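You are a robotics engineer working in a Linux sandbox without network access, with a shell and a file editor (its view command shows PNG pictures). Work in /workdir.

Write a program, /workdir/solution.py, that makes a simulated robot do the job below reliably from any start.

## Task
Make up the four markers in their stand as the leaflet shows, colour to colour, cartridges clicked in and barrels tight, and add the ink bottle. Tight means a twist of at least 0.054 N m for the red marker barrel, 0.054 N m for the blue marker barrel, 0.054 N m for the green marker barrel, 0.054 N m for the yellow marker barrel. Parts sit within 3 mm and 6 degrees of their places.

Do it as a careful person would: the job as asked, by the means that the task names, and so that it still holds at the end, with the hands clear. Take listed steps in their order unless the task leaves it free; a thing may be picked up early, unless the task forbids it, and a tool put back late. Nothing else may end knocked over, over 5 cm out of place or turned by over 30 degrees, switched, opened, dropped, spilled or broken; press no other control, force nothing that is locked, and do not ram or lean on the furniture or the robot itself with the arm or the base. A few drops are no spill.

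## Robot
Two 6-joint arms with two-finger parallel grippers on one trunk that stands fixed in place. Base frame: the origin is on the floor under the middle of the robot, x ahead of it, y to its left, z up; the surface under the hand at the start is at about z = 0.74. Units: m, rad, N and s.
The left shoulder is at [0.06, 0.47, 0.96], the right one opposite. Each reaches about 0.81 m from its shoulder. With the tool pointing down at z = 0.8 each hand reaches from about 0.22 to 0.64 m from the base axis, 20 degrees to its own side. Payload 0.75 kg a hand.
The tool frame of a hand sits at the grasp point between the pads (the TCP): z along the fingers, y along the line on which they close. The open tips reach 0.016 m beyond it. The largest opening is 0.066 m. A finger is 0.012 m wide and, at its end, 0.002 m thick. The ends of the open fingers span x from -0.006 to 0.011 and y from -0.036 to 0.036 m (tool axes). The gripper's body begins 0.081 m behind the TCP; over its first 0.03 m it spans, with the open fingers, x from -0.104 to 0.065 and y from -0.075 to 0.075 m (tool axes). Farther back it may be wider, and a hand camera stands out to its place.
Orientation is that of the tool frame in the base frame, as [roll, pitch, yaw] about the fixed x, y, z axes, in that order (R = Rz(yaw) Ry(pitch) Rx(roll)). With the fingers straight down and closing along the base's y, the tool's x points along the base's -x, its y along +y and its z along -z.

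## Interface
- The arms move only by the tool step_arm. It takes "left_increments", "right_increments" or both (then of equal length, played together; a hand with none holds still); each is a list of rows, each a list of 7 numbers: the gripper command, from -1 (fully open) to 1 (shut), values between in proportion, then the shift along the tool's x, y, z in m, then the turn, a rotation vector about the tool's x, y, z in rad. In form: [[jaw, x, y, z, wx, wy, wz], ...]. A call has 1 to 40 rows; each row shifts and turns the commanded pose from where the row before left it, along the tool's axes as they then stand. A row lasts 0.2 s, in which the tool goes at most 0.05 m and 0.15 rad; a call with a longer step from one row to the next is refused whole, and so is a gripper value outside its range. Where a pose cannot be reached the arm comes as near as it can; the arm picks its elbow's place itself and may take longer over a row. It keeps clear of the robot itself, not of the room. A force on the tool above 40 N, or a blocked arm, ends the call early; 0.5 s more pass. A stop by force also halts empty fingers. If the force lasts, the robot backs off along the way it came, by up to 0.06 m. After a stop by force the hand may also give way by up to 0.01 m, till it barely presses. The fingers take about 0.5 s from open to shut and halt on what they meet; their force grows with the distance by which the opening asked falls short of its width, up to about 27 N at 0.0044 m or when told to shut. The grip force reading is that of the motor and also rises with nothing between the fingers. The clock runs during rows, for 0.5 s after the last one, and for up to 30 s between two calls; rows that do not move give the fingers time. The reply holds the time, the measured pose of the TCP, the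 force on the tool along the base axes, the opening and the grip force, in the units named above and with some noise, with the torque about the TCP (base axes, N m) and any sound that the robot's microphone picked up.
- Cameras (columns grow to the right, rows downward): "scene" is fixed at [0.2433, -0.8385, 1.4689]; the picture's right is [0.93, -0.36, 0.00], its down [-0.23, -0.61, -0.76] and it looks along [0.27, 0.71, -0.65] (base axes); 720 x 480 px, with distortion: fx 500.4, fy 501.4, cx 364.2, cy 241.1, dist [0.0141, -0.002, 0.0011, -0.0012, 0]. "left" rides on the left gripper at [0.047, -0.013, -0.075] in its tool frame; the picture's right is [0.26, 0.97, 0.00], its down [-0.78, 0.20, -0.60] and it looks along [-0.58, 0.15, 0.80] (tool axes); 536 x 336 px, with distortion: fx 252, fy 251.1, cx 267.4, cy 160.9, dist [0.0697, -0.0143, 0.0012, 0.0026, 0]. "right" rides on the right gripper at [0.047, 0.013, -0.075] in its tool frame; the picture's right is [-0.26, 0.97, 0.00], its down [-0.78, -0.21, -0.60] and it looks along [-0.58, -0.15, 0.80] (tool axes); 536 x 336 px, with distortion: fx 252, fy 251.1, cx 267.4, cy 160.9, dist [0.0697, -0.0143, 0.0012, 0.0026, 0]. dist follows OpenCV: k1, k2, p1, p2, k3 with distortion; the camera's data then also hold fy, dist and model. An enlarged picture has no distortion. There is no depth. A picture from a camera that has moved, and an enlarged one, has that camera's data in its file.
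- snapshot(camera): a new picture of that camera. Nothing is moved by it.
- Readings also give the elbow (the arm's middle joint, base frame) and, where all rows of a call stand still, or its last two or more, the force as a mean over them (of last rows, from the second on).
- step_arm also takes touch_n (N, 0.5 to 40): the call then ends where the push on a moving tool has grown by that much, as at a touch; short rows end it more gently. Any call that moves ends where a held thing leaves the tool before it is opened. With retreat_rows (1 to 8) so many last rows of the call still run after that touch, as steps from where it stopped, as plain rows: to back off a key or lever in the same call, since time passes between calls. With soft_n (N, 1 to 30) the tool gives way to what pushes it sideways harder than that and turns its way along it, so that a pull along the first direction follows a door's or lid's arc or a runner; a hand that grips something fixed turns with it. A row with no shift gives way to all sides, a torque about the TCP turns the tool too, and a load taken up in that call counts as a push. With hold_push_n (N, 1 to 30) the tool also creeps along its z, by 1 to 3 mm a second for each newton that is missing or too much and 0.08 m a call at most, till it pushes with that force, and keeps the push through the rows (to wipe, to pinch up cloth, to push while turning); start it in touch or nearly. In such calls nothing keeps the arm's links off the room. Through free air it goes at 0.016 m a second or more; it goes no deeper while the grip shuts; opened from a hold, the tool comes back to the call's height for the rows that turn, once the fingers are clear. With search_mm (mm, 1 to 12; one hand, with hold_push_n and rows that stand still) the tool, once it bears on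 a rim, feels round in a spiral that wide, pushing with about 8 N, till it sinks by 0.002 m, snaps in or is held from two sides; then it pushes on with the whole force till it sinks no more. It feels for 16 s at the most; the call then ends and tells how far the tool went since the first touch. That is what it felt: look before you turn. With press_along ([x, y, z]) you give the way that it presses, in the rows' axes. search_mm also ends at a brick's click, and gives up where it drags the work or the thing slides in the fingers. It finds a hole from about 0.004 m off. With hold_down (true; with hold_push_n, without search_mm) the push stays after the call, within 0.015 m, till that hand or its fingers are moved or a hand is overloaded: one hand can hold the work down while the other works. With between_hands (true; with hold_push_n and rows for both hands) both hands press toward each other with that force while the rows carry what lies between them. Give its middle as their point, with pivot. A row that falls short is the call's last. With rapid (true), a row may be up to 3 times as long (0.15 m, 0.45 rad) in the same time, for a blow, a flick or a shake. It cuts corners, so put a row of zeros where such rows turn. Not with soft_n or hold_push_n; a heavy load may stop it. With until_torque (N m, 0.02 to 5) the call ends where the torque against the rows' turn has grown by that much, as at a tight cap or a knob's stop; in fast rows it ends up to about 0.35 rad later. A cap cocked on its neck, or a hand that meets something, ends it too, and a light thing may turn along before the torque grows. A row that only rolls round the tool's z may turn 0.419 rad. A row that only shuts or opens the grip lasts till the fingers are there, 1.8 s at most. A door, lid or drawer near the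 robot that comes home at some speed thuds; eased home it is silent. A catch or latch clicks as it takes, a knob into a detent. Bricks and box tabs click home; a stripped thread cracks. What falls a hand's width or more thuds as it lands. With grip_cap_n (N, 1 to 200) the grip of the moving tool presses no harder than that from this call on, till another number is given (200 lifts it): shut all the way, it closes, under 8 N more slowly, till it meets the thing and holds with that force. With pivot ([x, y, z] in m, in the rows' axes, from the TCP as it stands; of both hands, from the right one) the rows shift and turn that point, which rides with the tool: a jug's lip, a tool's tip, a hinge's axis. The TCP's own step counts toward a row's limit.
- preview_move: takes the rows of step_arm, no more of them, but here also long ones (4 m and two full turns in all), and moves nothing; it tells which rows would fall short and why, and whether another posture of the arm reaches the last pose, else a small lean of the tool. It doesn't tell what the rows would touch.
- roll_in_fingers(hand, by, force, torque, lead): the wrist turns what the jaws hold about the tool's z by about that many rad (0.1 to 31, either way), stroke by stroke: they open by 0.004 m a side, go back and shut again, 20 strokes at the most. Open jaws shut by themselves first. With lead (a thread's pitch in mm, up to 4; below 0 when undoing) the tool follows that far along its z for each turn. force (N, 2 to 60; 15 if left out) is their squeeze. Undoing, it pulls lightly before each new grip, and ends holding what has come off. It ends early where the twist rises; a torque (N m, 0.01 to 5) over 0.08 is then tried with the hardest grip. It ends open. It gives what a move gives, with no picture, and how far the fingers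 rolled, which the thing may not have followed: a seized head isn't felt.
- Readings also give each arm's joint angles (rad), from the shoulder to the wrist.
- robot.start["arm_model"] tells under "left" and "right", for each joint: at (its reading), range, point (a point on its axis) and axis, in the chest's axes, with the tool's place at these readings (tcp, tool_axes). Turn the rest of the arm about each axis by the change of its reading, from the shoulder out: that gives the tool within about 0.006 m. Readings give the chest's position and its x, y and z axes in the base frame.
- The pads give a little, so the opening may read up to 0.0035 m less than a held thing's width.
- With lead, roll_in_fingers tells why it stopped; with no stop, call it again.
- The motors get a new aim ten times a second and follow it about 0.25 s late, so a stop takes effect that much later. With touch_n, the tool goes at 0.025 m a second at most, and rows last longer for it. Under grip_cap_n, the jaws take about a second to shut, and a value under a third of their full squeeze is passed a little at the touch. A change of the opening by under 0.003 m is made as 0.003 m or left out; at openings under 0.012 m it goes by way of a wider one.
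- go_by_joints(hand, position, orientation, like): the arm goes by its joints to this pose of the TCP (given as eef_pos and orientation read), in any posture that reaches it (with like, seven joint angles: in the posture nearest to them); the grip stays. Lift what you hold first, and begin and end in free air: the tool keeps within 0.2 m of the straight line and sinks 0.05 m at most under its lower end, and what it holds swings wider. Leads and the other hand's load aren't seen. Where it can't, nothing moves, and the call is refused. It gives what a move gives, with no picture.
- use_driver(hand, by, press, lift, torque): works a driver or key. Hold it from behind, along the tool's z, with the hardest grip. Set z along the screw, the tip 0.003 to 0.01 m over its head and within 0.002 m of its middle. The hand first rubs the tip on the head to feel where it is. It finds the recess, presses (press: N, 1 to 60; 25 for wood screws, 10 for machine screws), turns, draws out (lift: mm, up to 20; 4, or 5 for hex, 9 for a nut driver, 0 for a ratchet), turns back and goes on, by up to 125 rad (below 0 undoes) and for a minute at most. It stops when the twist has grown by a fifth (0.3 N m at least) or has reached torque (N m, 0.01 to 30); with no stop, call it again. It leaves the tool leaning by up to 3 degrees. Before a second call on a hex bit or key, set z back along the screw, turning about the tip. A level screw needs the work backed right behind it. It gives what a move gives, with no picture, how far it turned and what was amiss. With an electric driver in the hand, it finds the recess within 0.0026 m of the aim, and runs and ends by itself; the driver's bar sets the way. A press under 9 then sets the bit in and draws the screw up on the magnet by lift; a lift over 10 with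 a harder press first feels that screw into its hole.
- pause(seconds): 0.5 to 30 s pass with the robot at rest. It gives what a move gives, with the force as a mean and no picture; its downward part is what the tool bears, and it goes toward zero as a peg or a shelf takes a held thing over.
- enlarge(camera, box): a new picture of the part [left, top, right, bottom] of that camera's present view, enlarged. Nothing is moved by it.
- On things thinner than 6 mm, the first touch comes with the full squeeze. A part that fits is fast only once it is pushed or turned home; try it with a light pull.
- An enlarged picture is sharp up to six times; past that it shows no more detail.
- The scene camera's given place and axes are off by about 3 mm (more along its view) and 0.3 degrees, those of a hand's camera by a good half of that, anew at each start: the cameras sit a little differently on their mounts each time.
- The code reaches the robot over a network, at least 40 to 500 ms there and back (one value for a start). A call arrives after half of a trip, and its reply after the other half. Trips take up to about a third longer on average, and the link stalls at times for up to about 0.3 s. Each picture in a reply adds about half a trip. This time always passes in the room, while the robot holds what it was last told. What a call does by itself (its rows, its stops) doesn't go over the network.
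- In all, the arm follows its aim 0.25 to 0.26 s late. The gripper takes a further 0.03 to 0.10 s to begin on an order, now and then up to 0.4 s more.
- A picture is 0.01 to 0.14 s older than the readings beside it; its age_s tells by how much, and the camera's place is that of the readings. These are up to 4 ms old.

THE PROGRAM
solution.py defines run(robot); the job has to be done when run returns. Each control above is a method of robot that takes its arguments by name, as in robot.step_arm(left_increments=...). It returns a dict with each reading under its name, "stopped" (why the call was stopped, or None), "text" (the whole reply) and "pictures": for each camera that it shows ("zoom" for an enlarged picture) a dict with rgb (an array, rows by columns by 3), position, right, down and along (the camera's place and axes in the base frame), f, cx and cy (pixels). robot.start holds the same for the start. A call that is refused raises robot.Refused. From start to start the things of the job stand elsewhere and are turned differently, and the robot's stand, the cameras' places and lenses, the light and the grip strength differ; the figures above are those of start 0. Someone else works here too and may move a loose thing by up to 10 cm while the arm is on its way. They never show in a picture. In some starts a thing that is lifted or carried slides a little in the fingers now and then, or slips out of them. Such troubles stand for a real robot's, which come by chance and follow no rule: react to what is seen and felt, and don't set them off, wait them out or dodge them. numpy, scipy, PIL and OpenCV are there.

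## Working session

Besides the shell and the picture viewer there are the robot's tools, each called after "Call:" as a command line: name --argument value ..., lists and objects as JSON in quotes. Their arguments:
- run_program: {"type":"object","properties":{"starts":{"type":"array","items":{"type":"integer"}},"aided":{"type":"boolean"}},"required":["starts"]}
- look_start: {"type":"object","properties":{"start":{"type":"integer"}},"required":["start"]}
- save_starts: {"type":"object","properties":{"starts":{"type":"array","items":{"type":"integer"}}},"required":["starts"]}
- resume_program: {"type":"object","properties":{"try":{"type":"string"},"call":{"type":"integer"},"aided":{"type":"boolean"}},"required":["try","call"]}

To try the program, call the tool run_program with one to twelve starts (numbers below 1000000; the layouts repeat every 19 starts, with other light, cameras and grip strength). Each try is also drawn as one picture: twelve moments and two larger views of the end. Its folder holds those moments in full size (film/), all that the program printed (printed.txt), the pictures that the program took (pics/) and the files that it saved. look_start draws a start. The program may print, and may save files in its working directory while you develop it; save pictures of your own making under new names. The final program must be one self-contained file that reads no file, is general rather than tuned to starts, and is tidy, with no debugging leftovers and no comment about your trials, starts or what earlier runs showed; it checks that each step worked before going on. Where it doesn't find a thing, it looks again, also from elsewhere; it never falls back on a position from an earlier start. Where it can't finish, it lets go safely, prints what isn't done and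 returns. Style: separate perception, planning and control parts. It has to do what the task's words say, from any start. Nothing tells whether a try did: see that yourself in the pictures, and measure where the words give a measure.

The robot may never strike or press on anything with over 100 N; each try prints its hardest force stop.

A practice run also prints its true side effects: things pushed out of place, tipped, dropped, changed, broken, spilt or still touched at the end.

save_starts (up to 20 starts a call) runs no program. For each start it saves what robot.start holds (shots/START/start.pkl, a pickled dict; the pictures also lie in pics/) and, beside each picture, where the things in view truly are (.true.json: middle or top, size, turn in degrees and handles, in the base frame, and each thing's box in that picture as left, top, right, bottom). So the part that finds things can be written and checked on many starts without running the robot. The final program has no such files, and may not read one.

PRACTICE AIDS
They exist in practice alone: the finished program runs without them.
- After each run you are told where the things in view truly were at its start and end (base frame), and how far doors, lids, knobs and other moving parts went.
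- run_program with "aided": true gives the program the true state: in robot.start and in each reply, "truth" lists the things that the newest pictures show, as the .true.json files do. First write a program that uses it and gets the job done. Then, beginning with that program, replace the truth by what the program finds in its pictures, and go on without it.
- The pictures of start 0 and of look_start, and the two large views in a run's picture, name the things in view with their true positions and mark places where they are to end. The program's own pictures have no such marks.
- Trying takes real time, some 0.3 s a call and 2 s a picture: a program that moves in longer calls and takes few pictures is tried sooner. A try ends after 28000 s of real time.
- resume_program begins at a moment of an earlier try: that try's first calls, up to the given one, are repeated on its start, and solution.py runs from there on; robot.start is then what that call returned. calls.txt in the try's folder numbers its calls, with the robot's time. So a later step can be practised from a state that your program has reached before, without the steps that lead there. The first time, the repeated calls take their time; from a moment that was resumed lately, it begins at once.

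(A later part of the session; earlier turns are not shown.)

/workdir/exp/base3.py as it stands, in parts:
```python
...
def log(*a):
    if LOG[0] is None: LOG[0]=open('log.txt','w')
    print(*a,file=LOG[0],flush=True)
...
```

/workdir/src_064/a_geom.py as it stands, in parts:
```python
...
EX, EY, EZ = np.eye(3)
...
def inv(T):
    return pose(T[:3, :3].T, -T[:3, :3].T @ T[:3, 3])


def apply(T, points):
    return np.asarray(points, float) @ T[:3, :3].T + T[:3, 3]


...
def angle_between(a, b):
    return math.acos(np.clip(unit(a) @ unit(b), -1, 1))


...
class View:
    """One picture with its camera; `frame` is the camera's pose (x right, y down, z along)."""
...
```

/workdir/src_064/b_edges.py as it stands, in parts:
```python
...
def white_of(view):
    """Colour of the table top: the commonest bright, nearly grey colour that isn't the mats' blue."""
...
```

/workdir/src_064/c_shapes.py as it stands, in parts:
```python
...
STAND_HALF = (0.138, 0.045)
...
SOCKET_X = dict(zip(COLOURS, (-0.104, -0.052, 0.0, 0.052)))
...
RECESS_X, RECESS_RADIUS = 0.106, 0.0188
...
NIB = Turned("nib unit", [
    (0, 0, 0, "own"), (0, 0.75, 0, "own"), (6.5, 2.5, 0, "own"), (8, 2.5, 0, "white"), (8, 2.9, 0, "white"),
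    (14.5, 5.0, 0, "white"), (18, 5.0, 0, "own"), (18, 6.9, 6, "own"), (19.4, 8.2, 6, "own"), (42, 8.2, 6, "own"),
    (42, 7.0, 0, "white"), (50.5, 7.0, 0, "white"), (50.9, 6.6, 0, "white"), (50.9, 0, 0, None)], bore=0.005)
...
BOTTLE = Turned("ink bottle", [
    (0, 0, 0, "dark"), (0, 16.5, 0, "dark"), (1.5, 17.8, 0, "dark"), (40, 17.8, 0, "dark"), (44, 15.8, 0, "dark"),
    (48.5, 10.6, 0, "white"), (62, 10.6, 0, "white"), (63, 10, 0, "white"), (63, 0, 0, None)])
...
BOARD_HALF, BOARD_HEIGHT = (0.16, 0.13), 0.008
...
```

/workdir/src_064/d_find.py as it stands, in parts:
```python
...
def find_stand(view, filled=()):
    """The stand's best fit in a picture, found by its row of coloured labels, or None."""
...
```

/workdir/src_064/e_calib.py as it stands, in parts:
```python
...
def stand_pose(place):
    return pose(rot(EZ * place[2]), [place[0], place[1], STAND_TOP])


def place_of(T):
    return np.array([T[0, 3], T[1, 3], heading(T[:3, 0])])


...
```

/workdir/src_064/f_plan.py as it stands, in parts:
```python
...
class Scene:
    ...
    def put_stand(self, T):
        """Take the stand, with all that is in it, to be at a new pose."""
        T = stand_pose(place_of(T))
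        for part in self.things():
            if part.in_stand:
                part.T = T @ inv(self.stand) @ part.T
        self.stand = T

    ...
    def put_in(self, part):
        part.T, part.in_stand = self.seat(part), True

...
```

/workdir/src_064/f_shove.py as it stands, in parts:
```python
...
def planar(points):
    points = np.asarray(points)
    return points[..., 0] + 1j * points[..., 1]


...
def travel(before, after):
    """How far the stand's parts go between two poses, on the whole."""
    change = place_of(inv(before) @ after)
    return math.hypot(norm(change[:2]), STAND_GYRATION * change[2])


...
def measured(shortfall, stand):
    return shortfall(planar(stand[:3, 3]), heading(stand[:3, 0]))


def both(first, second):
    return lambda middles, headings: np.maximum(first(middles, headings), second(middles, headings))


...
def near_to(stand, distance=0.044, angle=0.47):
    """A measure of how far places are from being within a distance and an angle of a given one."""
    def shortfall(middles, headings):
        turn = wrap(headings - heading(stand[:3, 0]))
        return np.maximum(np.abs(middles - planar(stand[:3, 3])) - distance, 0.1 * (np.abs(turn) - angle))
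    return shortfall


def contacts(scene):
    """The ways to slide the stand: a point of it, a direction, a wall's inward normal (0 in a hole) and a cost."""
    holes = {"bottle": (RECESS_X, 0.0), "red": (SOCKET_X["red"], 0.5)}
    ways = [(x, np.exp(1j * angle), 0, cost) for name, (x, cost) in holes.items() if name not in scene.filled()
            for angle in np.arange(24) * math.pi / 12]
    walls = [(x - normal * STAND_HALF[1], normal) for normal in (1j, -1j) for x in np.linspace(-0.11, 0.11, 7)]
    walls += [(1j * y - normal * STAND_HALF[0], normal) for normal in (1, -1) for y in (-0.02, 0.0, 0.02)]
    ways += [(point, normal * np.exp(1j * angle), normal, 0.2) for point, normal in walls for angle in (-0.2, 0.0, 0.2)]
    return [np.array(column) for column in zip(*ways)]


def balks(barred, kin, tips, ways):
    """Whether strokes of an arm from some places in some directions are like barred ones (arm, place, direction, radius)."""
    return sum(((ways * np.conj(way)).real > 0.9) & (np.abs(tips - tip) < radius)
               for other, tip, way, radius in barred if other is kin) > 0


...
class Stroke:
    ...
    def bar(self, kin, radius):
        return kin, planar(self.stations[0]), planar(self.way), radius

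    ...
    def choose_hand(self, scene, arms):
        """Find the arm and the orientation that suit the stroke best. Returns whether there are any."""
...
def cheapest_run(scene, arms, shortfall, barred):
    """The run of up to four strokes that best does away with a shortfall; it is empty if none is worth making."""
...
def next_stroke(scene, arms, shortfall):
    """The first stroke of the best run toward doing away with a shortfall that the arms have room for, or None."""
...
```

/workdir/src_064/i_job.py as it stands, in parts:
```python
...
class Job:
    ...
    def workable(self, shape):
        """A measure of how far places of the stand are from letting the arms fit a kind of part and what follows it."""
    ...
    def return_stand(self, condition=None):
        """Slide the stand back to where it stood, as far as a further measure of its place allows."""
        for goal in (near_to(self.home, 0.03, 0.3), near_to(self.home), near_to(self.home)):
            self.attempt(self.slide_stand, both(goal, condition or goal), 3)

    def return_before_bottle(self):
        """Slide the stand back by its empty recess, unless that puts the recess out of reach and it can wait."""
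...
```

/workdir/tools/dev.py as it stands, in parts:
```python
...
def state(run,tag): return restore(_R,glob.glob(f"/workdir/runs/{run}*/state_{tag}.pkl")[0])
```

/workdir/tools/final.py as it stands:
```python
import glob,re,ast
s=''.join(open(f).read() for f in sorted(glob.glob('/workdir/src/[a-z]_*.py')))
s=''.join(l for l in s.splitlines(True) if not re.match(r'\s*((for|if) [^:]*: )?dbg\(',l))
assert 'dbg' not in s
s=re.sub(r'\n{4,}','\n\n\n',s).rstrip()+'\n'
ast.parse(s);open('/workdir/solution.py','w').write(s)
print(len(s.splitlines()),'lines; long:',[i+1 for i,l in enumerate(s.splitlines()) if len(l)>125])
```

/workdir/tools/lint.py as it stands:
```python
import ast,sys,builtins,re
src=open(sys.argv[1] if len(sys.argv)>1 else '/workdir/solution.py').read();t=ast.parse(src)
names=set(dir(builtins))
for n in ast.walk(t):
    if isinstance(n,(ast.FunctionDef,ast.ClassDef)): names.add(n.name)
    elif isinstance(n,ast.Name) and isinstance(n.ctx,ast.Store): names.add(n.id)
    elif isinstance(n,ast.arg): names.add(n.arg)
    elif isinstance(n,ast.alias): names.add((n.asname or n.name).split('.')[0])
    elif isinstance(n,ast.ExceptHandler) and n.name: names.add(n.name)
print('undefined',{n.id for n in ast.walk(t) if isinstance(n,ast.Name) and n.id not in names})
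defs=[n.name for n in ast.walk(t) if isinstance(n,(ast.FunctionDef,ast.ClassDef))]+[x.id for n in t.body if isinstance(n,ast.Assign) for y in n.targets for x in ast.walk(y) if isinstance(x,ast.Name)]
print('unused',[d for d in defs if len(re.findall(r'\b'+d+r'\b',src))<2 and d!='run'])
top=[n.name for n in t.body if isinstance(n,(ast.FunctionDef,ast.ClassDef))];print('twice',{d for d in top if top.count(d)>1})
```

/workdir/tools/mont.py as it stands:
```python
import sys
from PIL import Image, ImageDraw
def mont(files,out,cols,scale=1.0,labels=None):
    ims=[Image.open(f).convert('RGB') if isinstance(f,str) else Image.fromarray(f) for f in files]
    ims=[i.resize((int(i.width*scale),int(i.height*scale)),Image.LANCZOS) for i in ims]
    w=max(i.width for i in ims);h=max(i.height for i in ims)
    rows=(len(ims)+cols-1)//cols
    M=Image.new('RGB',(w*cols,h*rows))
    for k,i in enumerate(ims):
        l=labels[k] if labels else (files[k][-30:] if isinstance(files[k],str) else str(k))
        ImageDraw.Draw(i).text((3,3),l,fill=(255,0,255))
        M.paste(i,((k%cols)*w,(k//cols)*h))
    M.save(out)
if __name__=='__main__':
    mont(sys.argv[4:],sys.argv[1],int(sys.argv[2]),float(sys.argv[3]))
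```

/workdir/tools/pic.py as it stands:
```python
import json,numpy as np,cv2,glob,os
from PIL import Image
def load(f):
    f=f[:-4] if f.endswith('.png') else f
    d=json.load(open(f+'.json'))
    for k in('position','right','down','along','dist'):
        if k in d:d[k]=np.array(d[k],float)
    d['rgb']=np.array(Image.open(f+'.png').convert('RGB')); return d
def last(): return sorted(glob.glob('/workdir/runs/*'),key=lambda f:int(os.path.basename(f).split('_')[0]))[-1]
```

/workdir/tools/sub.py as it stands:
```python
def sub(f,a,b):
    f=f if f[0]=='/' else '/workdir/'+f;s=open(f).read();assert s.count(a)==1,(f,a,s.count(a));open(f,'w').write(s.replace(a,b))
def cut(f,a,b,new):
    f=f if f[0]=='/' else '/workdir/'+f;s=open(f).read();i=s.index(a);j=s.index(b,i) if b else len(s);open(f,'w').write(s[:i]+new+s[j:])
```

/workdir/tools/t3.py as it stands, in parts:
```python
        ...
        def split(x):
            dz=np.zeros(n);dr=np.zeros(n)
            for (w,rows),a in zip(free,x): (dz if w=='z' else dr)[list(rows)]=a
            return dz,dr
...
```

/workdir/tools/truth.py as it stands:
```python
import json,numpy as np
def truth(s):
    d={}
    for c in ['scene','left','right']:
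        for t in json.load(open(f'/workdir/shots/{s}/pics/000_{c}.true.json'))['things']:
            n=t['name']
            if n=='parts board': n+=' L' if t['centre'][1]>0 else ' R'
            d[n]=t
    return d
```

```bash
cd /workdir && cat tools/dev.py | head -40; ls runs/064_start107/pics | grep png | sort -n | tail -42 | tr '\n' ' '; echo; awk '$1>1140 && $1<1275' runs/064_start107/calls.txt | awk '{printf "%s:%s:%s ",$1,$2,substr($4,1,4)}'; echo; for r in runs/0*_start{12,31,50,69,88}; do echo $r; grep -h "stroke\|locate" $r/log.txt 2>/dev/null | tail -12 | sed 's/  */ /g' | cut -c1-150; done 2>/dev/null | tail -45
```

```text
import sys,pickle,glob,os
sys.path.insert(0,'/workdir/tools')
from pic import load,last,Image
from mont import mont
from truth import truth
import numpy as np
np.set_printoptions(precision=4,suppress=True,linewidth=200)
for _f in sorted(glob.glob('/workdir/src/[a-z]_*.py')): exec(compile(open(_f).read(),_f,'exec'))
def rpose(r,h): return pose(Rotation.from_euler('xyz',r[h+'_orientation']).as_matrix(),r[h+'_eef_pos'])
def rq(r,h): return np.array(r[h+'_joint angles'])[[0,1,3,4,5,6]]
def draw(view,shape,T,reach=3,scale=1):
    im=cv2.resize(view.rgb.astype(np.uint8),None,fx=scale,fy=scale,interpolation=cv2.INTER_CUBIC)
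    m=measure_outline(view,shape,T,reach)
    if m is None: return im
    for p,n,o,q in zip(m['pixels'],m['normals'],m['offsets'],m['quality']):
        c=(0,255,0) if q>.2 and abs(o)<1 else (255,255,0) if q>.2 else (255,0,255)
        x=(p+.5)*scale-.5; cv2.circle(im,(int(round(x[0]*8)),int(round(x[1]*8))),6,c,-1,shift=3)
    return im
def groups(view,shape,T,reach=3,acc=None):
    m=measure_outline(view,shape,T,reach)
    mm=1000*np.linalg.norm(apply(inv(view.frame)@T,m['points']),axis=1)/view.focal[0]
    out={}
    for t in sorted(set(m['tags'])):
        k=(m['tags']==t)&(m['quality']>.2)
        if k.sum()>1:
            out[t]=round(float(np.median(m['offsets'][k]*mm[k])),2)
            if acc is not None: acc.setdefault(t,[]).append(out[t])
    return out
def getview(f):
    tag,d,x=pickle.load(open(f,'rb'));v=View.__new__(View);v.__dict__.update(d);v.rgb=v.rgb.astype(np.float32)
    if v.hidden is not None: v.hidden=v.hidden.astype(np.float32)
    v.maps={};v.tag=tag;v.x=x;v.file=f;return v
def views(pat='',run=None):
    run=last() if run is None else (run if '/' in str(run) else glob.glob(f'/workdir/runs/{run}*')[0])
    return [getview(f) for f in sorted(glob.glob(f'{run}/view_*{pat}*.pkl'))]
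def u8(v): return v.rgb.astype(np.uint8)
def rectify(v,o,u,w,ur,wr,k,grid=10,gamma=1):
    U,W=np.meshgrid(np.arange(ur[0],ur[1],1/k),np.arange(wr[1],wr[0],-1/k))
    P=np.asarray(o)+U[...,None]*np.asarray(u)/1000+W[...,None]*np.asarray(w)/1000
    im=(255*(v.sample(v.pixels(P))/255)**gamma).astype(np.uint8).copy();g=im.copy()
1004_right.png 1055_right.png 1056_zoom.png 1059_zoom.png 1073_zoom.png 1076_right.png 1078_zoom.png 1080_right.png 1104_right.png 1105_zoom.png 1108_right.png 1168_right.png 1169_zoom.png 1173_zoom.png 1186_zoom.png 1188_right.png 1190_zoom.png 1192_right.png 1218_right.png 1219_zoom.png 1222_right.png 1283_right.png 1284_zoom.png 1305_right.png 1335_left.png 1341_zoom.png 1356_zoom.png 1358_right.png 1360_zoom.png 1362_right.png 1376_right.png 1377_zoom.png 1380_right.png 1381_zoom.png 1383_right.png 1384_zoom.png 1386_right.png 1387_zoom.png 1389_right.png 1390_zoom.png 1392_right.png 1393_zoom.png 
1141:2005.5:step 1142:2006.6:step 1143:2007.7:step 1144:2008.9:step 1145:2010.0:step 1146:2011.1:step 1147:2012.2:step 1148:2013.3:step 1149:2014.4:step 1150:2015.9:step 1151:2017.5:step 1152:2019.5:step 1153:2022.1:step 1154:2022.3:snap 1155:2022.7:enla 1156:2024.3:step 1157:2030.0:step 1158:2030.2:snap 1159:2031.7:step 1160:2033.2:step 1161:2034.3:step 1162:2035.4:step 1163:2037.1:step 1164:2038.2:step 1165:2039.5:step 1166:2041.3:step 1167:2053.6:step 1168:2057.3:step 1169:2058.8:step 1170:2060.4:step 1171:2069.2:step 1172:2070.3:step 1173:2071.4:step 1174:2072.5:step 1175:2073.8:step 1176:2075.5:step 1177:2085.5:step 1178:2089.2:step 1179:2090.7:step 1180:2092.2:step 1181:2100.9:step 1182:2102.0:step 1183:2103.1:step 1184:2104.4:step 1185:2106.1:step 1186:2114.9:step 1187:2118.6:step 1188:2120.1:step 1189:2121.6:step 1190:2130.3:step 1191:2131.5:step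 1192:2132.8:step 1193:2134.6:step 1194:2143.3:step 1195:2147.0:step 1196:2148.5:step 1197:2150.0:step 1198:2158.7:step 1199:2159.8:step 1200:2161.1:step 1201:2162.8:step 1202:2171.6:step 1203:2175.8:step 1204:2177.3:step 1205:2178.8:step 1206:2180.3:step 1207:2181.8:step 1208:2183.3:step 1209:2184.8:step 1210:2186.3:step 1211:2187.6:step 1212:2189.2:step 1213:2190.7:step 1214:2192.6:step 1215:2193.6:go_b 1216:2194.9:step 1217:2195.1:snap 1218:2195.4:enla 1219:2200.1:step 1220:2205.1:step 1221:2206.9:step 1222:2208.7:step 1223:2210.6:step 1224:2212.6:step 1225:2214.5:step 1226:2216.4:step 1227:2217.6:step 1228:2218.9:step 1229:2220.0:step 1230:2221.1:step 1231:2222.2:step 1232:2223.3:step 1233:2224.8:step 1234:2226.2:step 1235:2228.5:step 1236:2229.8:step 1237:2230.8:go_b 1238:2233.7:step 1239:2233.8:snap 1240:2239.6:step 1241:2241.3:step 1242:2242.3:go_b 1243:2247.2:step 1244:2248.8:step 1245:2250.9:step 1246:2252.8:step 1247:2254.7:step 1248:2256.8:step 1249:2258.7:step 1250:2259.8:step 1251:2261.1:step 1252:2262.2:step 1253:2263.3:step 1254:2264.4:step 1255:2265.5:step 1256:2266.6:step 1257:2267.7:step 1258:2268.8:step 1259:2269.9:step 1260:2271.1:step 1261:2272.2:step 1262:2273.3:step 1263:2274.8:step 1264:2276.4:step 1265:2278.5:step 1266:2279.8:step 1267:2280.8:go_b 1268:2285.9:step 1269:2286.1:snap 1270:2298.9:step 1271:2300.2:step 1272:2302.7:step 1273:2306.9:step 1274:2307.1:enla 
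 119 locate v28 ([0.8, -6.7, 0.9, 2.4, 0.0, -3.4], 0.98, 348) (([0.447, -0.123, 0.76], 23.0, 0), array([ 0.4384, -0.1261, 0.3904]))
 1137 locate v158 None (([0.447, -0.122, 0.76], 24.0, 0), None)
 1139 locate v159 None (([0.447, -0.122, 0.76], 24.0, 0), None)
 1143 locate v160 None (([0.447, -0.122, 0.76], 24.0, 0), None)
 1146 locate v161 None (([0.447, -0.122, 0.76], 24.0, 0), None)
 1149 locate v162 None (([0.447, -0.122, 0.76], 24.0, 0), None)
 1151 locate v163 ([2.8, 0.3, 0.2, 0.3, -0.8, 0.6], 0.95, 383) (([0.447, -0.122, 0.76], 24.0, 0), array([ 0.4384, -0.1205, 0.41 ]))
runs/048_start31
61 stroke R red [-0.14 0.053 0. ] lean 10 to [ 0.4996 -0.1317 1.1672]
 92 locate v27 ([-3.0, -7.8, 0.4, -0.6, -0.1, -2.1], 0.99, 427) (([0.511, -0.137, 0.76], 64.0, 0), array([ 0.5056, -0.1375, 1.1298]))
92 stroke R red [-0.113 0.053 0. ] lean 10 to [ 0.4319 -0.1145 0.6496]
 117 locate v28 ([-3.2, -8.8, 1.0, 2.9, -0.2, -2.4], 0.99, 420) (([0.44, -0.123, 0.76], 35.0, 0), array([ 0.4347, -0.1234, 0.6077]))
 639 locate v114 ([-0.4, 0.2, 1.1, 0.9, 0.3, 0.1], 0.99, 294) (([0.44, -0.123, 0.76], 35.0, 0), array([ 0.4345, -0.1234, 0.6079]))
 676 locate v128 ([-0.2, 0.2, 1.0, 0.8, 0.3, 0.0], 0.99, 295) (([0.44, -0.123, 0.76], 35.0, 0), array([ 0.4343, -0.1233, 0.6081]))
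1144 stroke R side [-0.11 0.07 -0.02] [ 0.126 -0.121 0. ] lean 20 to [ 0.5172 -0.1865 1.2701]
 1176 locate v197 ([9.6, 5.5, 2.7, -0.5, -1.0, 4.7], 0.85, 265) (([0.521, -0.175, 0.76], 77.0, 0), array([ 0.5148, -0.1757, 1.3529]))
1176 stroke R side [-0.07 0.07 -0.02] [ 0.073 -0.016 0. ] lean 40 to [ 0.5706 -0.1818 1.6104]
 1200 locate v198 ([3.7, 9.8, 0.5, -2.3, -1.3, 5.4], 0.86, 271) (([0.566, -0.178, 0.76], 97.0, 0), array([ 0.5606, -0.1785, 1.7053]))
runs/050_start50
 9 locate v2 None ('', None)
 11 locate v3 None ('', None)
 14 locate v4 ([89.8, -190.5, -1.2, -3.2, 1.2, 98.2], 0.97, 233) ('', array([ 0.5898, -0.1905, 1.7146]))
78 stroke R red [-0.14 0.054 0. ] lean 10 to [ 0.498 -0.1323 1.1616]
 108 locate v35 ([-1.9, -6.3, 0.4, -0.5, 0.1, -2.6], 0.99, 425) ('', array([ 0.503 , -0.1365, 1.1166]))
108 stroke R red [-0.112 0.055 0. ] lean 10 to [ 0.4297 -0.1126 0.6365]
 134 locate v36 ([-1.6, -8.0, 1.1, 2.3, -0.1, -3.1], 0.98, 409) ('', array([ 0.4331, -0.1199, 0.5825]))
 710 locate v131 ([0.8, 0.3, 0.6, 0.8, 0.5, 0.4], 0.99, 296) ('', array([ 0.4328, -0.1199, 0.5833]))
1221 stroke R side [-0.11 0.07 -0.02] [ 0.123 -0.124 0. ] lean 20 to [ 0.5148 -0.186 1.245 ]
 1254 locate v196 ([12.1, 6.0, 1.5, -0.8, -0.4, 5.0], 0.85, 263) ('', array([ 0.5131, -0.1726, 1.3324]))
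1254 stroke R side [-0.07 0.07 -0.02] [ 0.073 -0.018 0. ] lean 40 to [ 0.5687 -0.1798 1.5899]
 1279 locate v197 ([4.1, 9.4, 0.8, -0.4, -0.2, 5.5], 0.86, 275) ('', array([ 0.5592, -0.1759, 1.6851]))
runs/052_start69
runs/058_start88
 104 locate v32 ([17.9, -61.1, -0.1, 0.4, 0.2, 19.9], 0.99, 401) ('', array([ 0.5437, -0.1828, 1.4427]))
104 stroke R side [-0.11 -0.07 -0.02] [-0.166 0.056 0. ] lean 10 to [ 0.4492 -0.1379 0.7774]
 136 locate v33 ([0.3, -2.4, 1.0, 0.5, 0.7, -2.6], 0.99, 388) ('', array([ 0.4511, -0.1394, 0.7321]))
136 stroke R red [-0.042 0.027 0. ] lean 10 to [ 0.4211 -0.1275 0.5447]
 154 locate v34 ([-1.0, -5.0, 0.1, 0.9, 0.5, -0.6], 0.99, 356) ('', array([ 0.4229, -0.1323, 0.5335]))
 301 locate v59 ([0.4, 0.2, -0.0, 1.4, 0.5, -0.0], 0.99, 320) ('', array([ 0.4231, -0.1324, 0.5335]))
1074 stroke R side [-0.16 -0. -0.02] [0.022 0.013 0. ] lean 40 to [ 0.4442 -0.1196 0.5325]
 1090 locate v157 ([-17.1, -0.1, -0.6, 1.4, 0.2, 0.0], 0.98, 332) ('', array([ 0.4295, -0.1283, 0.533 ]))
1090 stroke R side [-0.11 0.07 -0.02] [ 0.117 -0.13 0. ] lean 20 to [ 0.508 -0.1974 1.1984]
 1124 locate v158 ([11.0, 8.6, 1.6, -0.0, -0.8, 3.8], 0.85, 264) ('', array([ 0.504 , -0.1841, 1.2645]))
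1124 stroke R side [-0.11 0.07 -0.02] [ 0.112 -0.012 0. ] lean 40 to [ 0.5722 -0.1912 1.7007]
 1149 locate v159 ([4.8, 7.3, 1.5, 0.3, -0.9, 2.7], 0.85, 274) ('', array([ 0.5643, -0.1875, 1.7484]))
```

```bash
cd /workdir && cat tools/pic.py | head -30; cat > tools/t47.py <<'E'
exec(open('/workdir/tools/dev.py').read())
d=sys.argv[1]
fs=sorted((f for f in glob.glob(f'/workdir/runs/{d}/pics/*.png') if 'zoom' not in f and 'scene' not in f),key=lambda f:int(os.path.basename(f).split('_')[0]))
for f in fs:
    n=int(os.path.basename(f).split('_')[0])
    if not any(a<=n<=b for a,b in eval(sys.argv[2])): continue
    v=View(load(f));v.white=white_of(v)
    fit=find_stand(v,() if n<600 else ('red','blue','green','yellow'))
    print(os.path.basename(f),fit and (place_of(fit.T)*[1,1,57.3]).round(3),fit and round(fit.support,2))
E
python3 tools/t47.py 064_start107 "[(60,400),(1218,1400)]"
```

```text
import json,numpy as np,cv2,glob,os
from PIL import Image
def load(f):
    f=f[:-4] if f.endswith('.png') else f
    d=json.load(open(f+'.json'))
    for k in('position','right','down','along','dist'):
        if k in d:d[k]=np.array(d[k],float)
    d['rgb']=np.array(Image.open(f+'.png').convert('RGB')); return d
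def last(): return sorted(glob.glob('/workdir/runs/*'),key=lambda f:int(os.path.basename(f).split('_')[0]))[-1]
060_right.png None None
064_left.png None None
066_left.png None None
069_left.png None None
071_left.png None None
073_left.png None None
076_left.png None None
079_left.png None None
081_left.png None None
083_left.png None None
086_left.png None None
123_right.png [ 0.592 -0.187 98.069] 0.73
153_right.png [ 0.551 -0.202 83.597] 0.87
186_right.png [ 0.551 -0.2   83.827] 0.91
213_right.png [ 0.55  -0.199 83.269] 0.98
244_right.png [  0.425  -0.234 125.602] 0.99
272_right.png [  0.418  -0.138 149.931] 0.99
296_right.png [  0.432  -0.093 170.608] 0.98
316_right.png [  0.4    -0.102 175.933] 0.97
355_right.png [  0.395  -0.083 177.517] 0.56
359_right.png None None
376_right.png [  0.396  -0.082 177.481] 0.89
1218_right.png [  0.401  -0.099 175.551] 0.8
1222_right.png [  0.405  -0.093 175.001] 0.72
1283_right.png [  0.407  -0.092 174.85 ] 0.85
1305_right.png [  0.435  -0.058 156.324] 0.97
1335_left.png [  0.54   -0.128 145.165] 0.92
1358_right.png None None
1362_right.png None None
1376_right.png None None
1380_right.png None None
1383_right.png [  0.554  -0.101 147.123] 0.95
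1386_right.png [  0.554  -0.101 147.248] 0.96
1389_right.png [  0.553  -0.1   147.267] 0.96
1392_right.png [  0.553  -0.099 147.3  ] 0.97
```

```bash
cd /workdir && sed -n 40,80p tools/dev.py; cat > tools/t48.py <<'E'
exec(open('/workdir/tools/dev.py').read())
import time
job=state('058_start88','yellow_marker_barrel') if os.path.exists('/workdir/runs/058_start88/state_yellow_marker_barrel.pkl') else None
sc=job.scene
for p in sc.parts.values():
    if p.shape is not BOTTLE: sc.put_in(p)
print('home',place_of(job.home),sc.front,sc.back,[place_of(b) for b in sc.boards.values()],BOARD_HALF,STAND_HALF)
sc.failed_strokes=[];sc.trail=[]
def show(s):
    p=apply(inv(s.before),s.start)
    return (s.kin and 'LR'[int(s.kin.shoulder[1]<0)],'hole' if s.in_hole else 'side',p.round(2)[:2].tolist(),(s.stations[1]-s.stations[0]).round(3)[:2].tolist(),(place_of(s.stand)*[1,1,57.3]).round(3).tolist())
for place in ([.40,-.092,175],[.428,-.062,156],[.54,-.112,147]):
    sc.put_stand(stand_pose([place[0],place[1],math.radians(place[2])]))
    print('from',place)
    goal=both(near_to(job.home,.03,.3),job.workable(BOTTLE));barred=[];t=time.time()
    for i in range(20):
        run=cheapest_run(sc,job.arms,goal,barred)
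        blocked=next((s for s in run if not s.choose_hand(sc,job.arms)),None)
        print('  ',i,[show(s) for s in run],round(float(measured(goal,run[-1].stand)),3) if run else '')
        if blocked is None: break
        barred+=[blocked.bar(k,.045) for k in job.arms]
    print(round(time.time()-t))
E
python3 tools/t48.py 2>&1 | cut -c1-420
```

```text
    im=(255*(v.sample(v.pixels(P))/255)**gamma).astype(np.uint8).copy();g=im.copy()
    for a in range(int(np.ceil(ur[0]/grid))*grid,ur[1],grid):
        x=int((a-ur[0])*k);cv2.line(g,(x,0),(x,9999),(255,0,255),1);cv2.putText(im,str(a),(x+1,10),0,.33,(255,0,255))
    for a in range(int(np.ceil(wr[0]/grid))*grid,wr[1],grid):
        y=int((wr[1]-a)*k);cv2.line(g,(0,y),(9999,y),(255,0,255),1);cv2.putText(im,str(a),(0,y-1),0,.33,(255,0,255))
    return cv2.addWeighted(im,.72,g,.28,0)
def mm(T): return (untwist(T)*[1000,1000,1000,57.3,57.3,57.3]).round(1)
exec(open('/workdir/exp/base3.py').read())
class _R: start=None
def state(run,tag): return restore(_R,glob.glob(f"/workdir/runs/{run}*/state_{tag}.pkl")[0])
home [ 0.578  -0.1786  1.7295] 0.24000000000000013 0.6844244791180956 [array([ 0.4644, -0.5035,  0.1327]), array([ 0.4483,  0.1548, -0.0291])] (0.16, 0.13) (0.138, 0.045)
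from [0.4, -0.092, 175]
   0 [('L', 'hole', [0.11, 0.0], [0.147, 0.069], [0.535, -0.065, 151.338]), (None, 'side', [0.0, -0.07], [-0.081, -0.096], [0.48, -0.172, 156.084]), (None, 'hole', [0.11, 0.0], [0.141, 0.103], [0.575, -0.122, 117.8]), (None, 'side', [0.16, -0.02], [0.04, -0.048], [0.601, -0.175, 113.176])] -0.005
   1 [('L', 'hole', [0.11, 0.0], [0.135, 0.024], [0.532, -0.087, 164.667])] 0.084
1
from [0.428, -0.062, 156]
   0 [('L', 'side', [0.16, -0.02], [0.11, -0.024], [0.521, -0.111, 147.14]), (None, 'side', [0.04, -0.07], [-0.047, -0.073], [0.483, -0.182, 157.611]), (None, 'side', [0.11, 0.07], [0.052, 0.127], [0.526, -0.122, 127.428]), (None, 'hole', [0.11, 0.0], [0.092, -0.038], [0.597, -0.173, 114.221])] -0.004
   1 [('L', 'side', [0.16, -0.02], [0.134, -0.03], [0.539, -0.123, 144.756])] 0.05
1
from [0.54, -0.112, 147]
   0 [(None, 'side', [0.04, -0.07], [-0.079, -0.08], [0.498, -0.196, 162.589]), (None, 'hole', [0.11, 0.0], [0.034, 0.107], [0.509, -0.129, 137.59]), (None, 'hole', [0.11, 0.0], [0.083, 0.026], [0.567, -0.125, 119.183]), (None, 'side', [0.16, -0.02], [0.049, -0.057], [0.599, -0.188, 113.555])] -0.005
   1 [] 
1
```

```bash
cd /workdir && cat > tools/t49.py <<'E'
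exec(open('/workdir/tools/dev.py').read())
job=state('058_start88','survey');sc=job.scene
sc.failed_strokes=[];sc.trail=[]
def show(s):
    if s is None: return None
    p=apply(inv(s.before),s.start)
    return (s.kin and 'LR'[int(s.kin.shoulder[1]<0)],'hole' if s.in_hole else 'side',p.round(2)[:2].tolist(),(s.stations[1]-s.stations[0]).round(3)[:2].tolist(),(place_of(s.stand)*[1,1,57.3]).round(3).tolist(),round(math.degrees(angle_between(s.R[:,2],-EZ))))
P=lambda p:stand_pose([p[0],p[1],math.radians(p[2])])
seq=[[.583,-.179,99],[.583,-.179,99],[.542,-.196,84.5],[.542,-.196,84.5],[.542,-.196,84.5],[.418,-.228,126]]
for a,b in zip(seq,seq[1:]):
    sc.put_stand(P(a));s=next_stroke(sc,job.arms,job.workable(NIB));print(a,show(s))
    sc.trail.append(sc.stand)
    if s and travel(P(a),P(b))<.3*travel(P(a),s.stand): sc.failed_strokes.append(s.bar(s.kin,.1))
E
python3 tools/t49.py; grep -n "failed_strokes\|\.bar(\|balks" src/*.py | cut -c1-170; python3 - <<'E'
import glob,re,numpy as np
# how strokes of each kind have fared: remaining error against the planned travel
rows=[]
for f in sorted(glob.glob('/workdir/runs/0[456]*/log.txt')):
    L=open(f).read().splitlines()
    for i,l in enumerate(L):
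        w=l.split()
        if len(w)>3 and w[1]=='stroke':
            n=next((x for x in L[i+1:i+12] if ' locate ' in x and 'None' not in x.split('(')[0]),None)
            if not n: continue
            try:
                e=eval(n[n.index('([')+1:n.index(']')+1]);v=[float(x) for x in re.findall(r'\[([^\]]*)\] lean',l)[0].split()]
            except Exception: continue
            rows.append((w[3],np.hypot(np.hypot(e[0],e[1]),124*np.radians(e[5]))/1000/np.hypot(v[0],v[1]),int(w[w.index('lean')+1]),f.split('/')[3],w[0]))
for k in('red','recess','side'):
    r=np.array([x[1] for x in rows if x[0]==k]);print(k,len(r),'poor',(r>.4).sum())
print([x for x in rows if x[0]=='red' and x[1]>.4])
E
```

```text
[0.583, -0.179, 99] ('R', 'hole', [-0.1, 0.0], [-0.174, 0.018], [0.478, -0.172, 59.976], 10)
[0.583, -0.179, 99] ('R', 'side', [-0.04, -0.07], [-0.117, -0.044], [0.48, -0.182, 81.428], 30)
[0.542, -0.196, 84.5] ('R', 'hole', [-0.1, -0.0], [-0.142, 0.102], [0.462, -0.121, 46.342], 10)
[0.542, -0.196, 84.5] ('R', 'hole', [-0.1, -0.0], [-0.041, 0.091], [0.524, -0.11, 71.346], 10)
[0.542, -0.196, 84.5] ('R', 'side', [0.04, -0.07], [-0.149, -0.016], [0.398, -0.199, 96.748], 20)
src/f_plan.py:83:        self.collars, self.boards, self.failed_strokes = [], {}, []
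src/f_shove.py:108:def balks(barred, kin, tips, ways):
src/f_shove.py:127:    awkward = np.array([np.zeros(way.shape) + 99 * balks(barred, kin, tip, way) for kin in arms])
src/f_shove.py:179:        arms = [kin for kin in arms if not balks(scene.failed_strokes, kin, planar(self.stations[0]), planar(self.way))]
src/f_shove.py:234:    barred, fallback = list(scene.failed_strokes), None
src/f_shove.py:242:        barred += [blocked.bar(kin, 0.045) for kin in arms]
src/i_job.py:191:                scene.failed_strokes.append(stroke.bar(stroke.kin, 0.1))
red 75 poor 21
recess 114 poor 17
side 253 poor 89
[('red', np.float64(0.8544398352566669), 20, '040_start0', '59'), ('red', np.float64(0.7692233393162623), 20, '044_start0', '59'), ('red', np.float64(0.7468505283942487), 10, '044_start2', '63'), ('red', np.float64(0.6787479929435242), 10, '044_start2', '78'), ('red', np.float64(0.6171678702682477), 10, '044_start2', '93'), ('red', np.float64(0.91607668928371), 10, '044_start7', '168'), ('red', np.float64(0.5804006511404561), 10, '044_start7', '218'), ('red', np.float64(0.7295562342283133), 10, '048_start26', '128'), ('red', np.float64(0.4420434865176536), 20, '048_start30', '94'), ('red', np.float64(0.5997970400651026), 20, '050_start38', '62'), ('red', np.float64(0.5685760729393219), 10, '050_start40', '72'), ('red', np.float64(0.7643994509358968), 10, '051_start59', '69'), ('red', np.float64(0.7814963479692739), 20, '053_start87', '115'), ('red', np.float64(0.7957109001618333), 20, '053_start87', '166'), ('red', np.float64(0.8713231310442837), 10, '053_start87', '200'), ('red', np.float64(0.7594645246349756), 0, '057_start74', '61'), ('red', np.float64(0.7297160251988711), 10, '058_start78', '70'), ('red', np.float64(0.4718930996878819), 20, '058_start88', '72'), ('red', np.float64(0.7610197728511284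), 20, '063_start100', '88'), ('red', np.float64(0.7446828128450499), 20, '063_start90', '349'), ('red', np.float64(1.8963706624778531), 0, '063_start98', '61')]
```

```bash
cd /workdir && python3 - <<'E'
exec(open('/workdir/tools/sub.py').read())
f='src/f_shove.py'
sub(f,'''    holes = {"bottle": (RECESS_X, 0.0), "red": (SOCKET_X["red"], 0.5)}
''','''    misses = sum(in_hole for _, in_hole, *_ in scene.failed_strokes)   # fingers that miss the narrow socket will do so again
    holes = {"bottle": (RECESS_X, 0.0), "red": (SOCKET_X["red"], 0.5 + 2 * misses)}
''')
sub(f,'''def balks(barred, kin, tips, ways):
    """Whether strokes of an arm from some places in some directions are like barred ones (arm, place, direction, radius)."""
    return sum(((ways * np.conj(way)).real > 0.9) & (np.abs(tips - tip) < radius)
               for other, tip, way, radius in barred if other is kin) > 0
''','''def balks(barred, kin, in_holes, tips, ways):
    """Whether strokes of an arm are like barred ones, each given as (arm, in a hole, place, direction, radius)."""
    return sum((in_holes == in_hole) & ((ways * np.conj(way)).real > 0.9) & (np.abs(tips - tip) < radius)
               for other, in_hole, tip, way, radius in barred if other is kin) > 0
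''')
sub(f,'balks(barred, kin, tip, way) for kin','balks(barred, kin, normals == 0, tip, way) for kin')
sub(f,'return kin, planar(self.stations[0]), planar(self.way), radius','return kin, self.in_hole, planar(self.stations[0]), planar(self.way), radius')
sub(f,'''        arms = [kin for kin in arms if not balks(scene.failed_strokes, kin, planar(self.stations[0]), planar(self.way))]
''','''        arms = [kin for kin in arms
                if not balks(scene.failed_strokes, kin, self.in_hole, planar(self.stations[0]), planar(self.way))]
''')
E
cat > tools/t50.py <<'E'
# slide the stand out and back on paper, with every stroke in the red socket failing
exec(open('/workdir/tools/dev.py').read())
def show(s):
    p=apply(inv(s.before),s.start)
    return 'LR'[int(s.kin.shoulder[1]<0)]+(('recess' if p[0]>0 else 'red') if s.in_hole else 'side')
def go(job,goal,n,log):
    sc=job.scene
    for _ in range(n):
        if measured(goal,sc.stand)<=0: sc.trail=[];break
        s=next_stroke(sc,job.arms,goal)
        if s is None: break
        sc.trail.append(sc.stand);log.append(show(s))
        if 'red' in log[-1]: sc.failed_strokes.append(s.bar(s.kin,.1));log[-1]+='!'
        else: sc.put_stand(s.stand)
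for d in sorted(glob.glob('/workdir/runs/063_*')+glob.glob('/workdir/runs/058_start8[34589]')+glob.glob('/workdir/runs/051_start6[0-9]')+glob.glob('/workdir/runs/051_start5[1]')):
    job=state(os.path.basename(d),'survey');sc=job.scene;sc.failed_strokes=[];sc.trail=[];log=[]
    go(job,job.workable(NIB),12,log);a=measured(job.workable(NIB),sc.stand);w=place_of(inv(job.home)@sc.stand);log.append('|')
    for p in sc.parts.values():
        if p.shape is not BOTTLE: sc.put_in(p)
    job.attempt=lambda f,*x:f(*x);job.slide_stand=lambda goal,n=8:go(job,goal,n,log)
    job.return_before_bottle();go(job,job.workable(BOTTLE),8,log);log.append('|');sc.put_in(sc.parts[BOTTLE,None]);job.return_stand()
    print(os.path.basename(d),int(d.split('start')[1])%19,round(float(a),3),'turn',round(w[2]*57.3),'home',round(float(measured(near_to(job.home),sc.stand)),3),' '.join(log),flush=True)
E
echo NEW; timeout 270 python3 tools/t50.py 2>&1 | cut -c1-170 > /tmp/new.txt &
cd /workdir; sed 's#/workdir/src/#/workdir/src_064/#' tools/dev.py > /tmp/dev_old.py; sed 's#/workdir/tools/dev.py#/tmp/dev_old.py#' tools/t50.py > /tmp/t50_old.py; timeout 270 python3 /tmp/t50_old.py 2>&1 | cut -c1-170 > /tmp/old.txt; wait; cat /tmp/new.txt; echo OLD; cat /tmp/old.txt
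```

```text
NEW
051_start51 13 -0.016 turn -29 home -0.031 Rrecess | Rrecess Rside |
051_start62 5 -0.006 turn 59 home -0.028 Rrecess Rside | Lside Rrecess |
051_start64 7 -0.013 turn -1 home -0.031 Rred! Rside Rrecess | Lside Lrecess Rside |
051_start67 10 -0.021 turn 6 home -0.032 Lside | | Rside
051_start68 11 -0.012 turn 22 home -0.03 Rrecess Rside Lred! Rside Rrecess | Rrecess Lside Lside |
058_start83 7 -0.008 turn -64 home -0.031 Rred! Rside Rrecess Rside | Rside Rside Rside Rside | Rside
058_start84 8 -0.016 turn -9 home -0.033 Lred! Rside | Rside |
058_start85 9 -0.021 turn -4 home -0.03 Rrecess | Rrecess |
058_start88 12 -0.004 turn -55 home -0.033 Rred! Rside Rside | Rside Rside Rside |
058_start89 13 -0.014 turn -29 home -0.032 Rrecess | Rrecess Rside |
063_start100 5 -0.018 turn 53 home -0.033 Rrecess Rred! Rside Rrecess | Rside Lside Rrecess |
063_start101 6 -0.011 turn 45 home -0.015 Rred! Rred! Rside Lrecess Lrecess | | Rside Rside Rside Lside Lside Rside
063_start90 14 -0.011 turn 20 home -0.031 Lside | | Rside
063_start91 15 -0.006 turn 0 home -0.032 Rside | Rside |
063_start92 16 -0.016 turn 14 home -0.033 Rred! Lrecess Rside | | Lside Rside Lside
063_start93 17 -0.01 turn -7 home -0.034 Lred! Rred! Lred! Lside Rrecess | | Rside Rside
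063_start94 18 -0.017 turn 16 home -0.029 Lrecess Rside | | Rside Rside
063_start95 0 -0.019 turn -41 home -0.032 Lred! Rrecess Rside | Rrecess Rside |
063_start96 1 -0.006 turn 30 home -0.036 Lred! Lred! Lside Lside | | Rside Rside
063_start97 2 -0.009 turn 6 home -0.032 Lred! Lside | Rside |
063_start98 3 -0.016 turn 6 home -0.029 Rred! Rside Rrecess | | Rside
063_start99 4 -0.016 turn -24 home -0.036 Rrecess Lrecess | Rrecess |
OLD
051_start51 13 -0.016 turn -29 home -0.031 Rrecess | Rrecess Rside |
051_start62 5 -0.006 turn 59 home -0.028 Rrecess Rside | Lside Rrecess |
051_start64 7 -0.007 turn -60 home -0.03 Rred! Rside Rrecess Rside | Rside Rside Rside |
051_start67 10 -0.021 turn 6 home -0.032 Lside | | Rside
051_start68 11 -0.012 turn 22 home -0.03 Rrecess Rside Lred! Rred! Rside Rrecess | Rrecess Lside Lside |
058_start83 7 -0.008 turn -60 home -0.016 Rred! Rside Rrecess Rside | Rside Rside Rside Lside Rrecess |
058_start84 8 -0.016 turn -9 home -0.032 Lred! Rside | Rside |
058_start85 9 -0.021 turn -4 home -0.03 Rrecess | Rrecess |
058_start88 12 -0.007 turn -50 home -0.026 Rred! Rside Rred! Rside Rred! Rside | Rside Rside Rside |
058_start89 13 -0.014 turn -29 home -0.032 Rrecess | Rrecess Rside |
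063_start100 5 -0.012 turn 72 home -0.031 Rrecess Rred! Rside Rred! Lred! Lside Rrecess | Rrecess Lside Lside Rside | Rside
063_start101 6 -0.01 turn 48 home -0.032 Rred! Rred! Rred! Rside Lrecess Lrecess | | Rside Lside Lside
063_start90 14 -0.011 turn 20 home -0.031 Lside | | Rside
063_start91 15 -0.006 turn 0 home -0.032 Rside | Rside |
063_start92 16 -0.012 turn 43 home -0.034 Rred! Lrecess Lrecess | | Lside Lside
063_start93 17 0.032 turn 1 home -0.027 Lred! Rred! Lside Rred! Lred! Rred! Lred! Rred! Lside Rred! Rred! Rred! | Rside Lside | Rside
063_start94 18 -0.017 turn 16 home -0.029 Lrecess Rside | | Rside Rside
063_start95 0 -0.019 turn -41 home -0.032 Lred! Rred! Rrecess Rside | Rrecess Rside |
063_start96 1 -0.015 turn -45 home -0.017 Lred! Lred! Rred! Rred! Rside Lside Rrecess | | Rside Rside Lside Rside
063_start97 2 -0.009 turn 6 home -0.032 Lred! Rred! Lside | Rside |
063_start98 3 -0.016 turn 6 home -0.029 Rred! Rred! Rred! Rred! Rred! Rred! Rside Rrecess | | Rside
063_start99 4 -0.016 turn -24 home -0.036 Rrecess Lrecess | Rrecess |
```

```bash
cd /workdir && rm -rf src_065 && cp -r src src_065 && python3 tools/final.py && python3 tools/lint.py; diff final_064.py solution.py
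```

```text
3021 lines; long: []
undefined set()
unused []
twice set()
1683c1683,1684
<     holes = {"bottle": (RECESS_X, 0.0), "red": (SOCKET_X["red"], 0.5)}
---
>     misses = sum(in_hole for _, in_hole, *_ in scene.failed_strokes)   # fingers that miss the narrow socket will do so again
>     holes = {"bottle": (RECESS_X, 0.0), "red": (SOCKET_X["red"], 0.5 + 2 * misses)}
1692,1695c1693,1696
< def balks(barred, kin, tips, ways):
<     """Whether strokes of an arm from some places in some directions are like barred ones (arm, place, direction, radius)."""
<     return sum(((ways * np.conj(way)).real > 0.9) & (np.abs(tips - tip) < radius)
<                for other, tip, way, radius in barred if other is kin) > 0
---
> def balks(barred, kin, in_holes, tips, ways):
>     """Whether strokes of an arm are like barred ones, each given as (arm, in a hole, place, direction, radius)."""
>     return sum((in_holes == in_hole) & ((ways * np.conj(way)).real > 0.9) & (np.abs(tips - tip) < radius)
>                for other, in_hole, tip, way, radius in barred if other is kin) > 0
1711c1712
<     awkward = np.array([np.zeros(way.shape) + 99 * balks(barred, kin, tip, way) for kin in arms])
---
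>     awkward = np.array([np.zeros(way.shape) + 99 * balks(barred, kin, normals == 0, tip, way) for kin in arms])
1747c1748
<         return kin, planar(self.stations[0]), planar(self.way), radius
---
>         return kin, self.in_hole, planar(self.stations[0]), planar(self.way), radius
1763c1764,1765
<         arms = [kin for kin in arms if not balks(scene.failed_strokes, kin, planar(self.stations[0]), planar(self.way))]
---
>         arms = [kin for kin in arms
>                 if not balks(scene.failed_strokes, kin, self.in_hole, planar(self.stations[0]), planar(self.way))]
```

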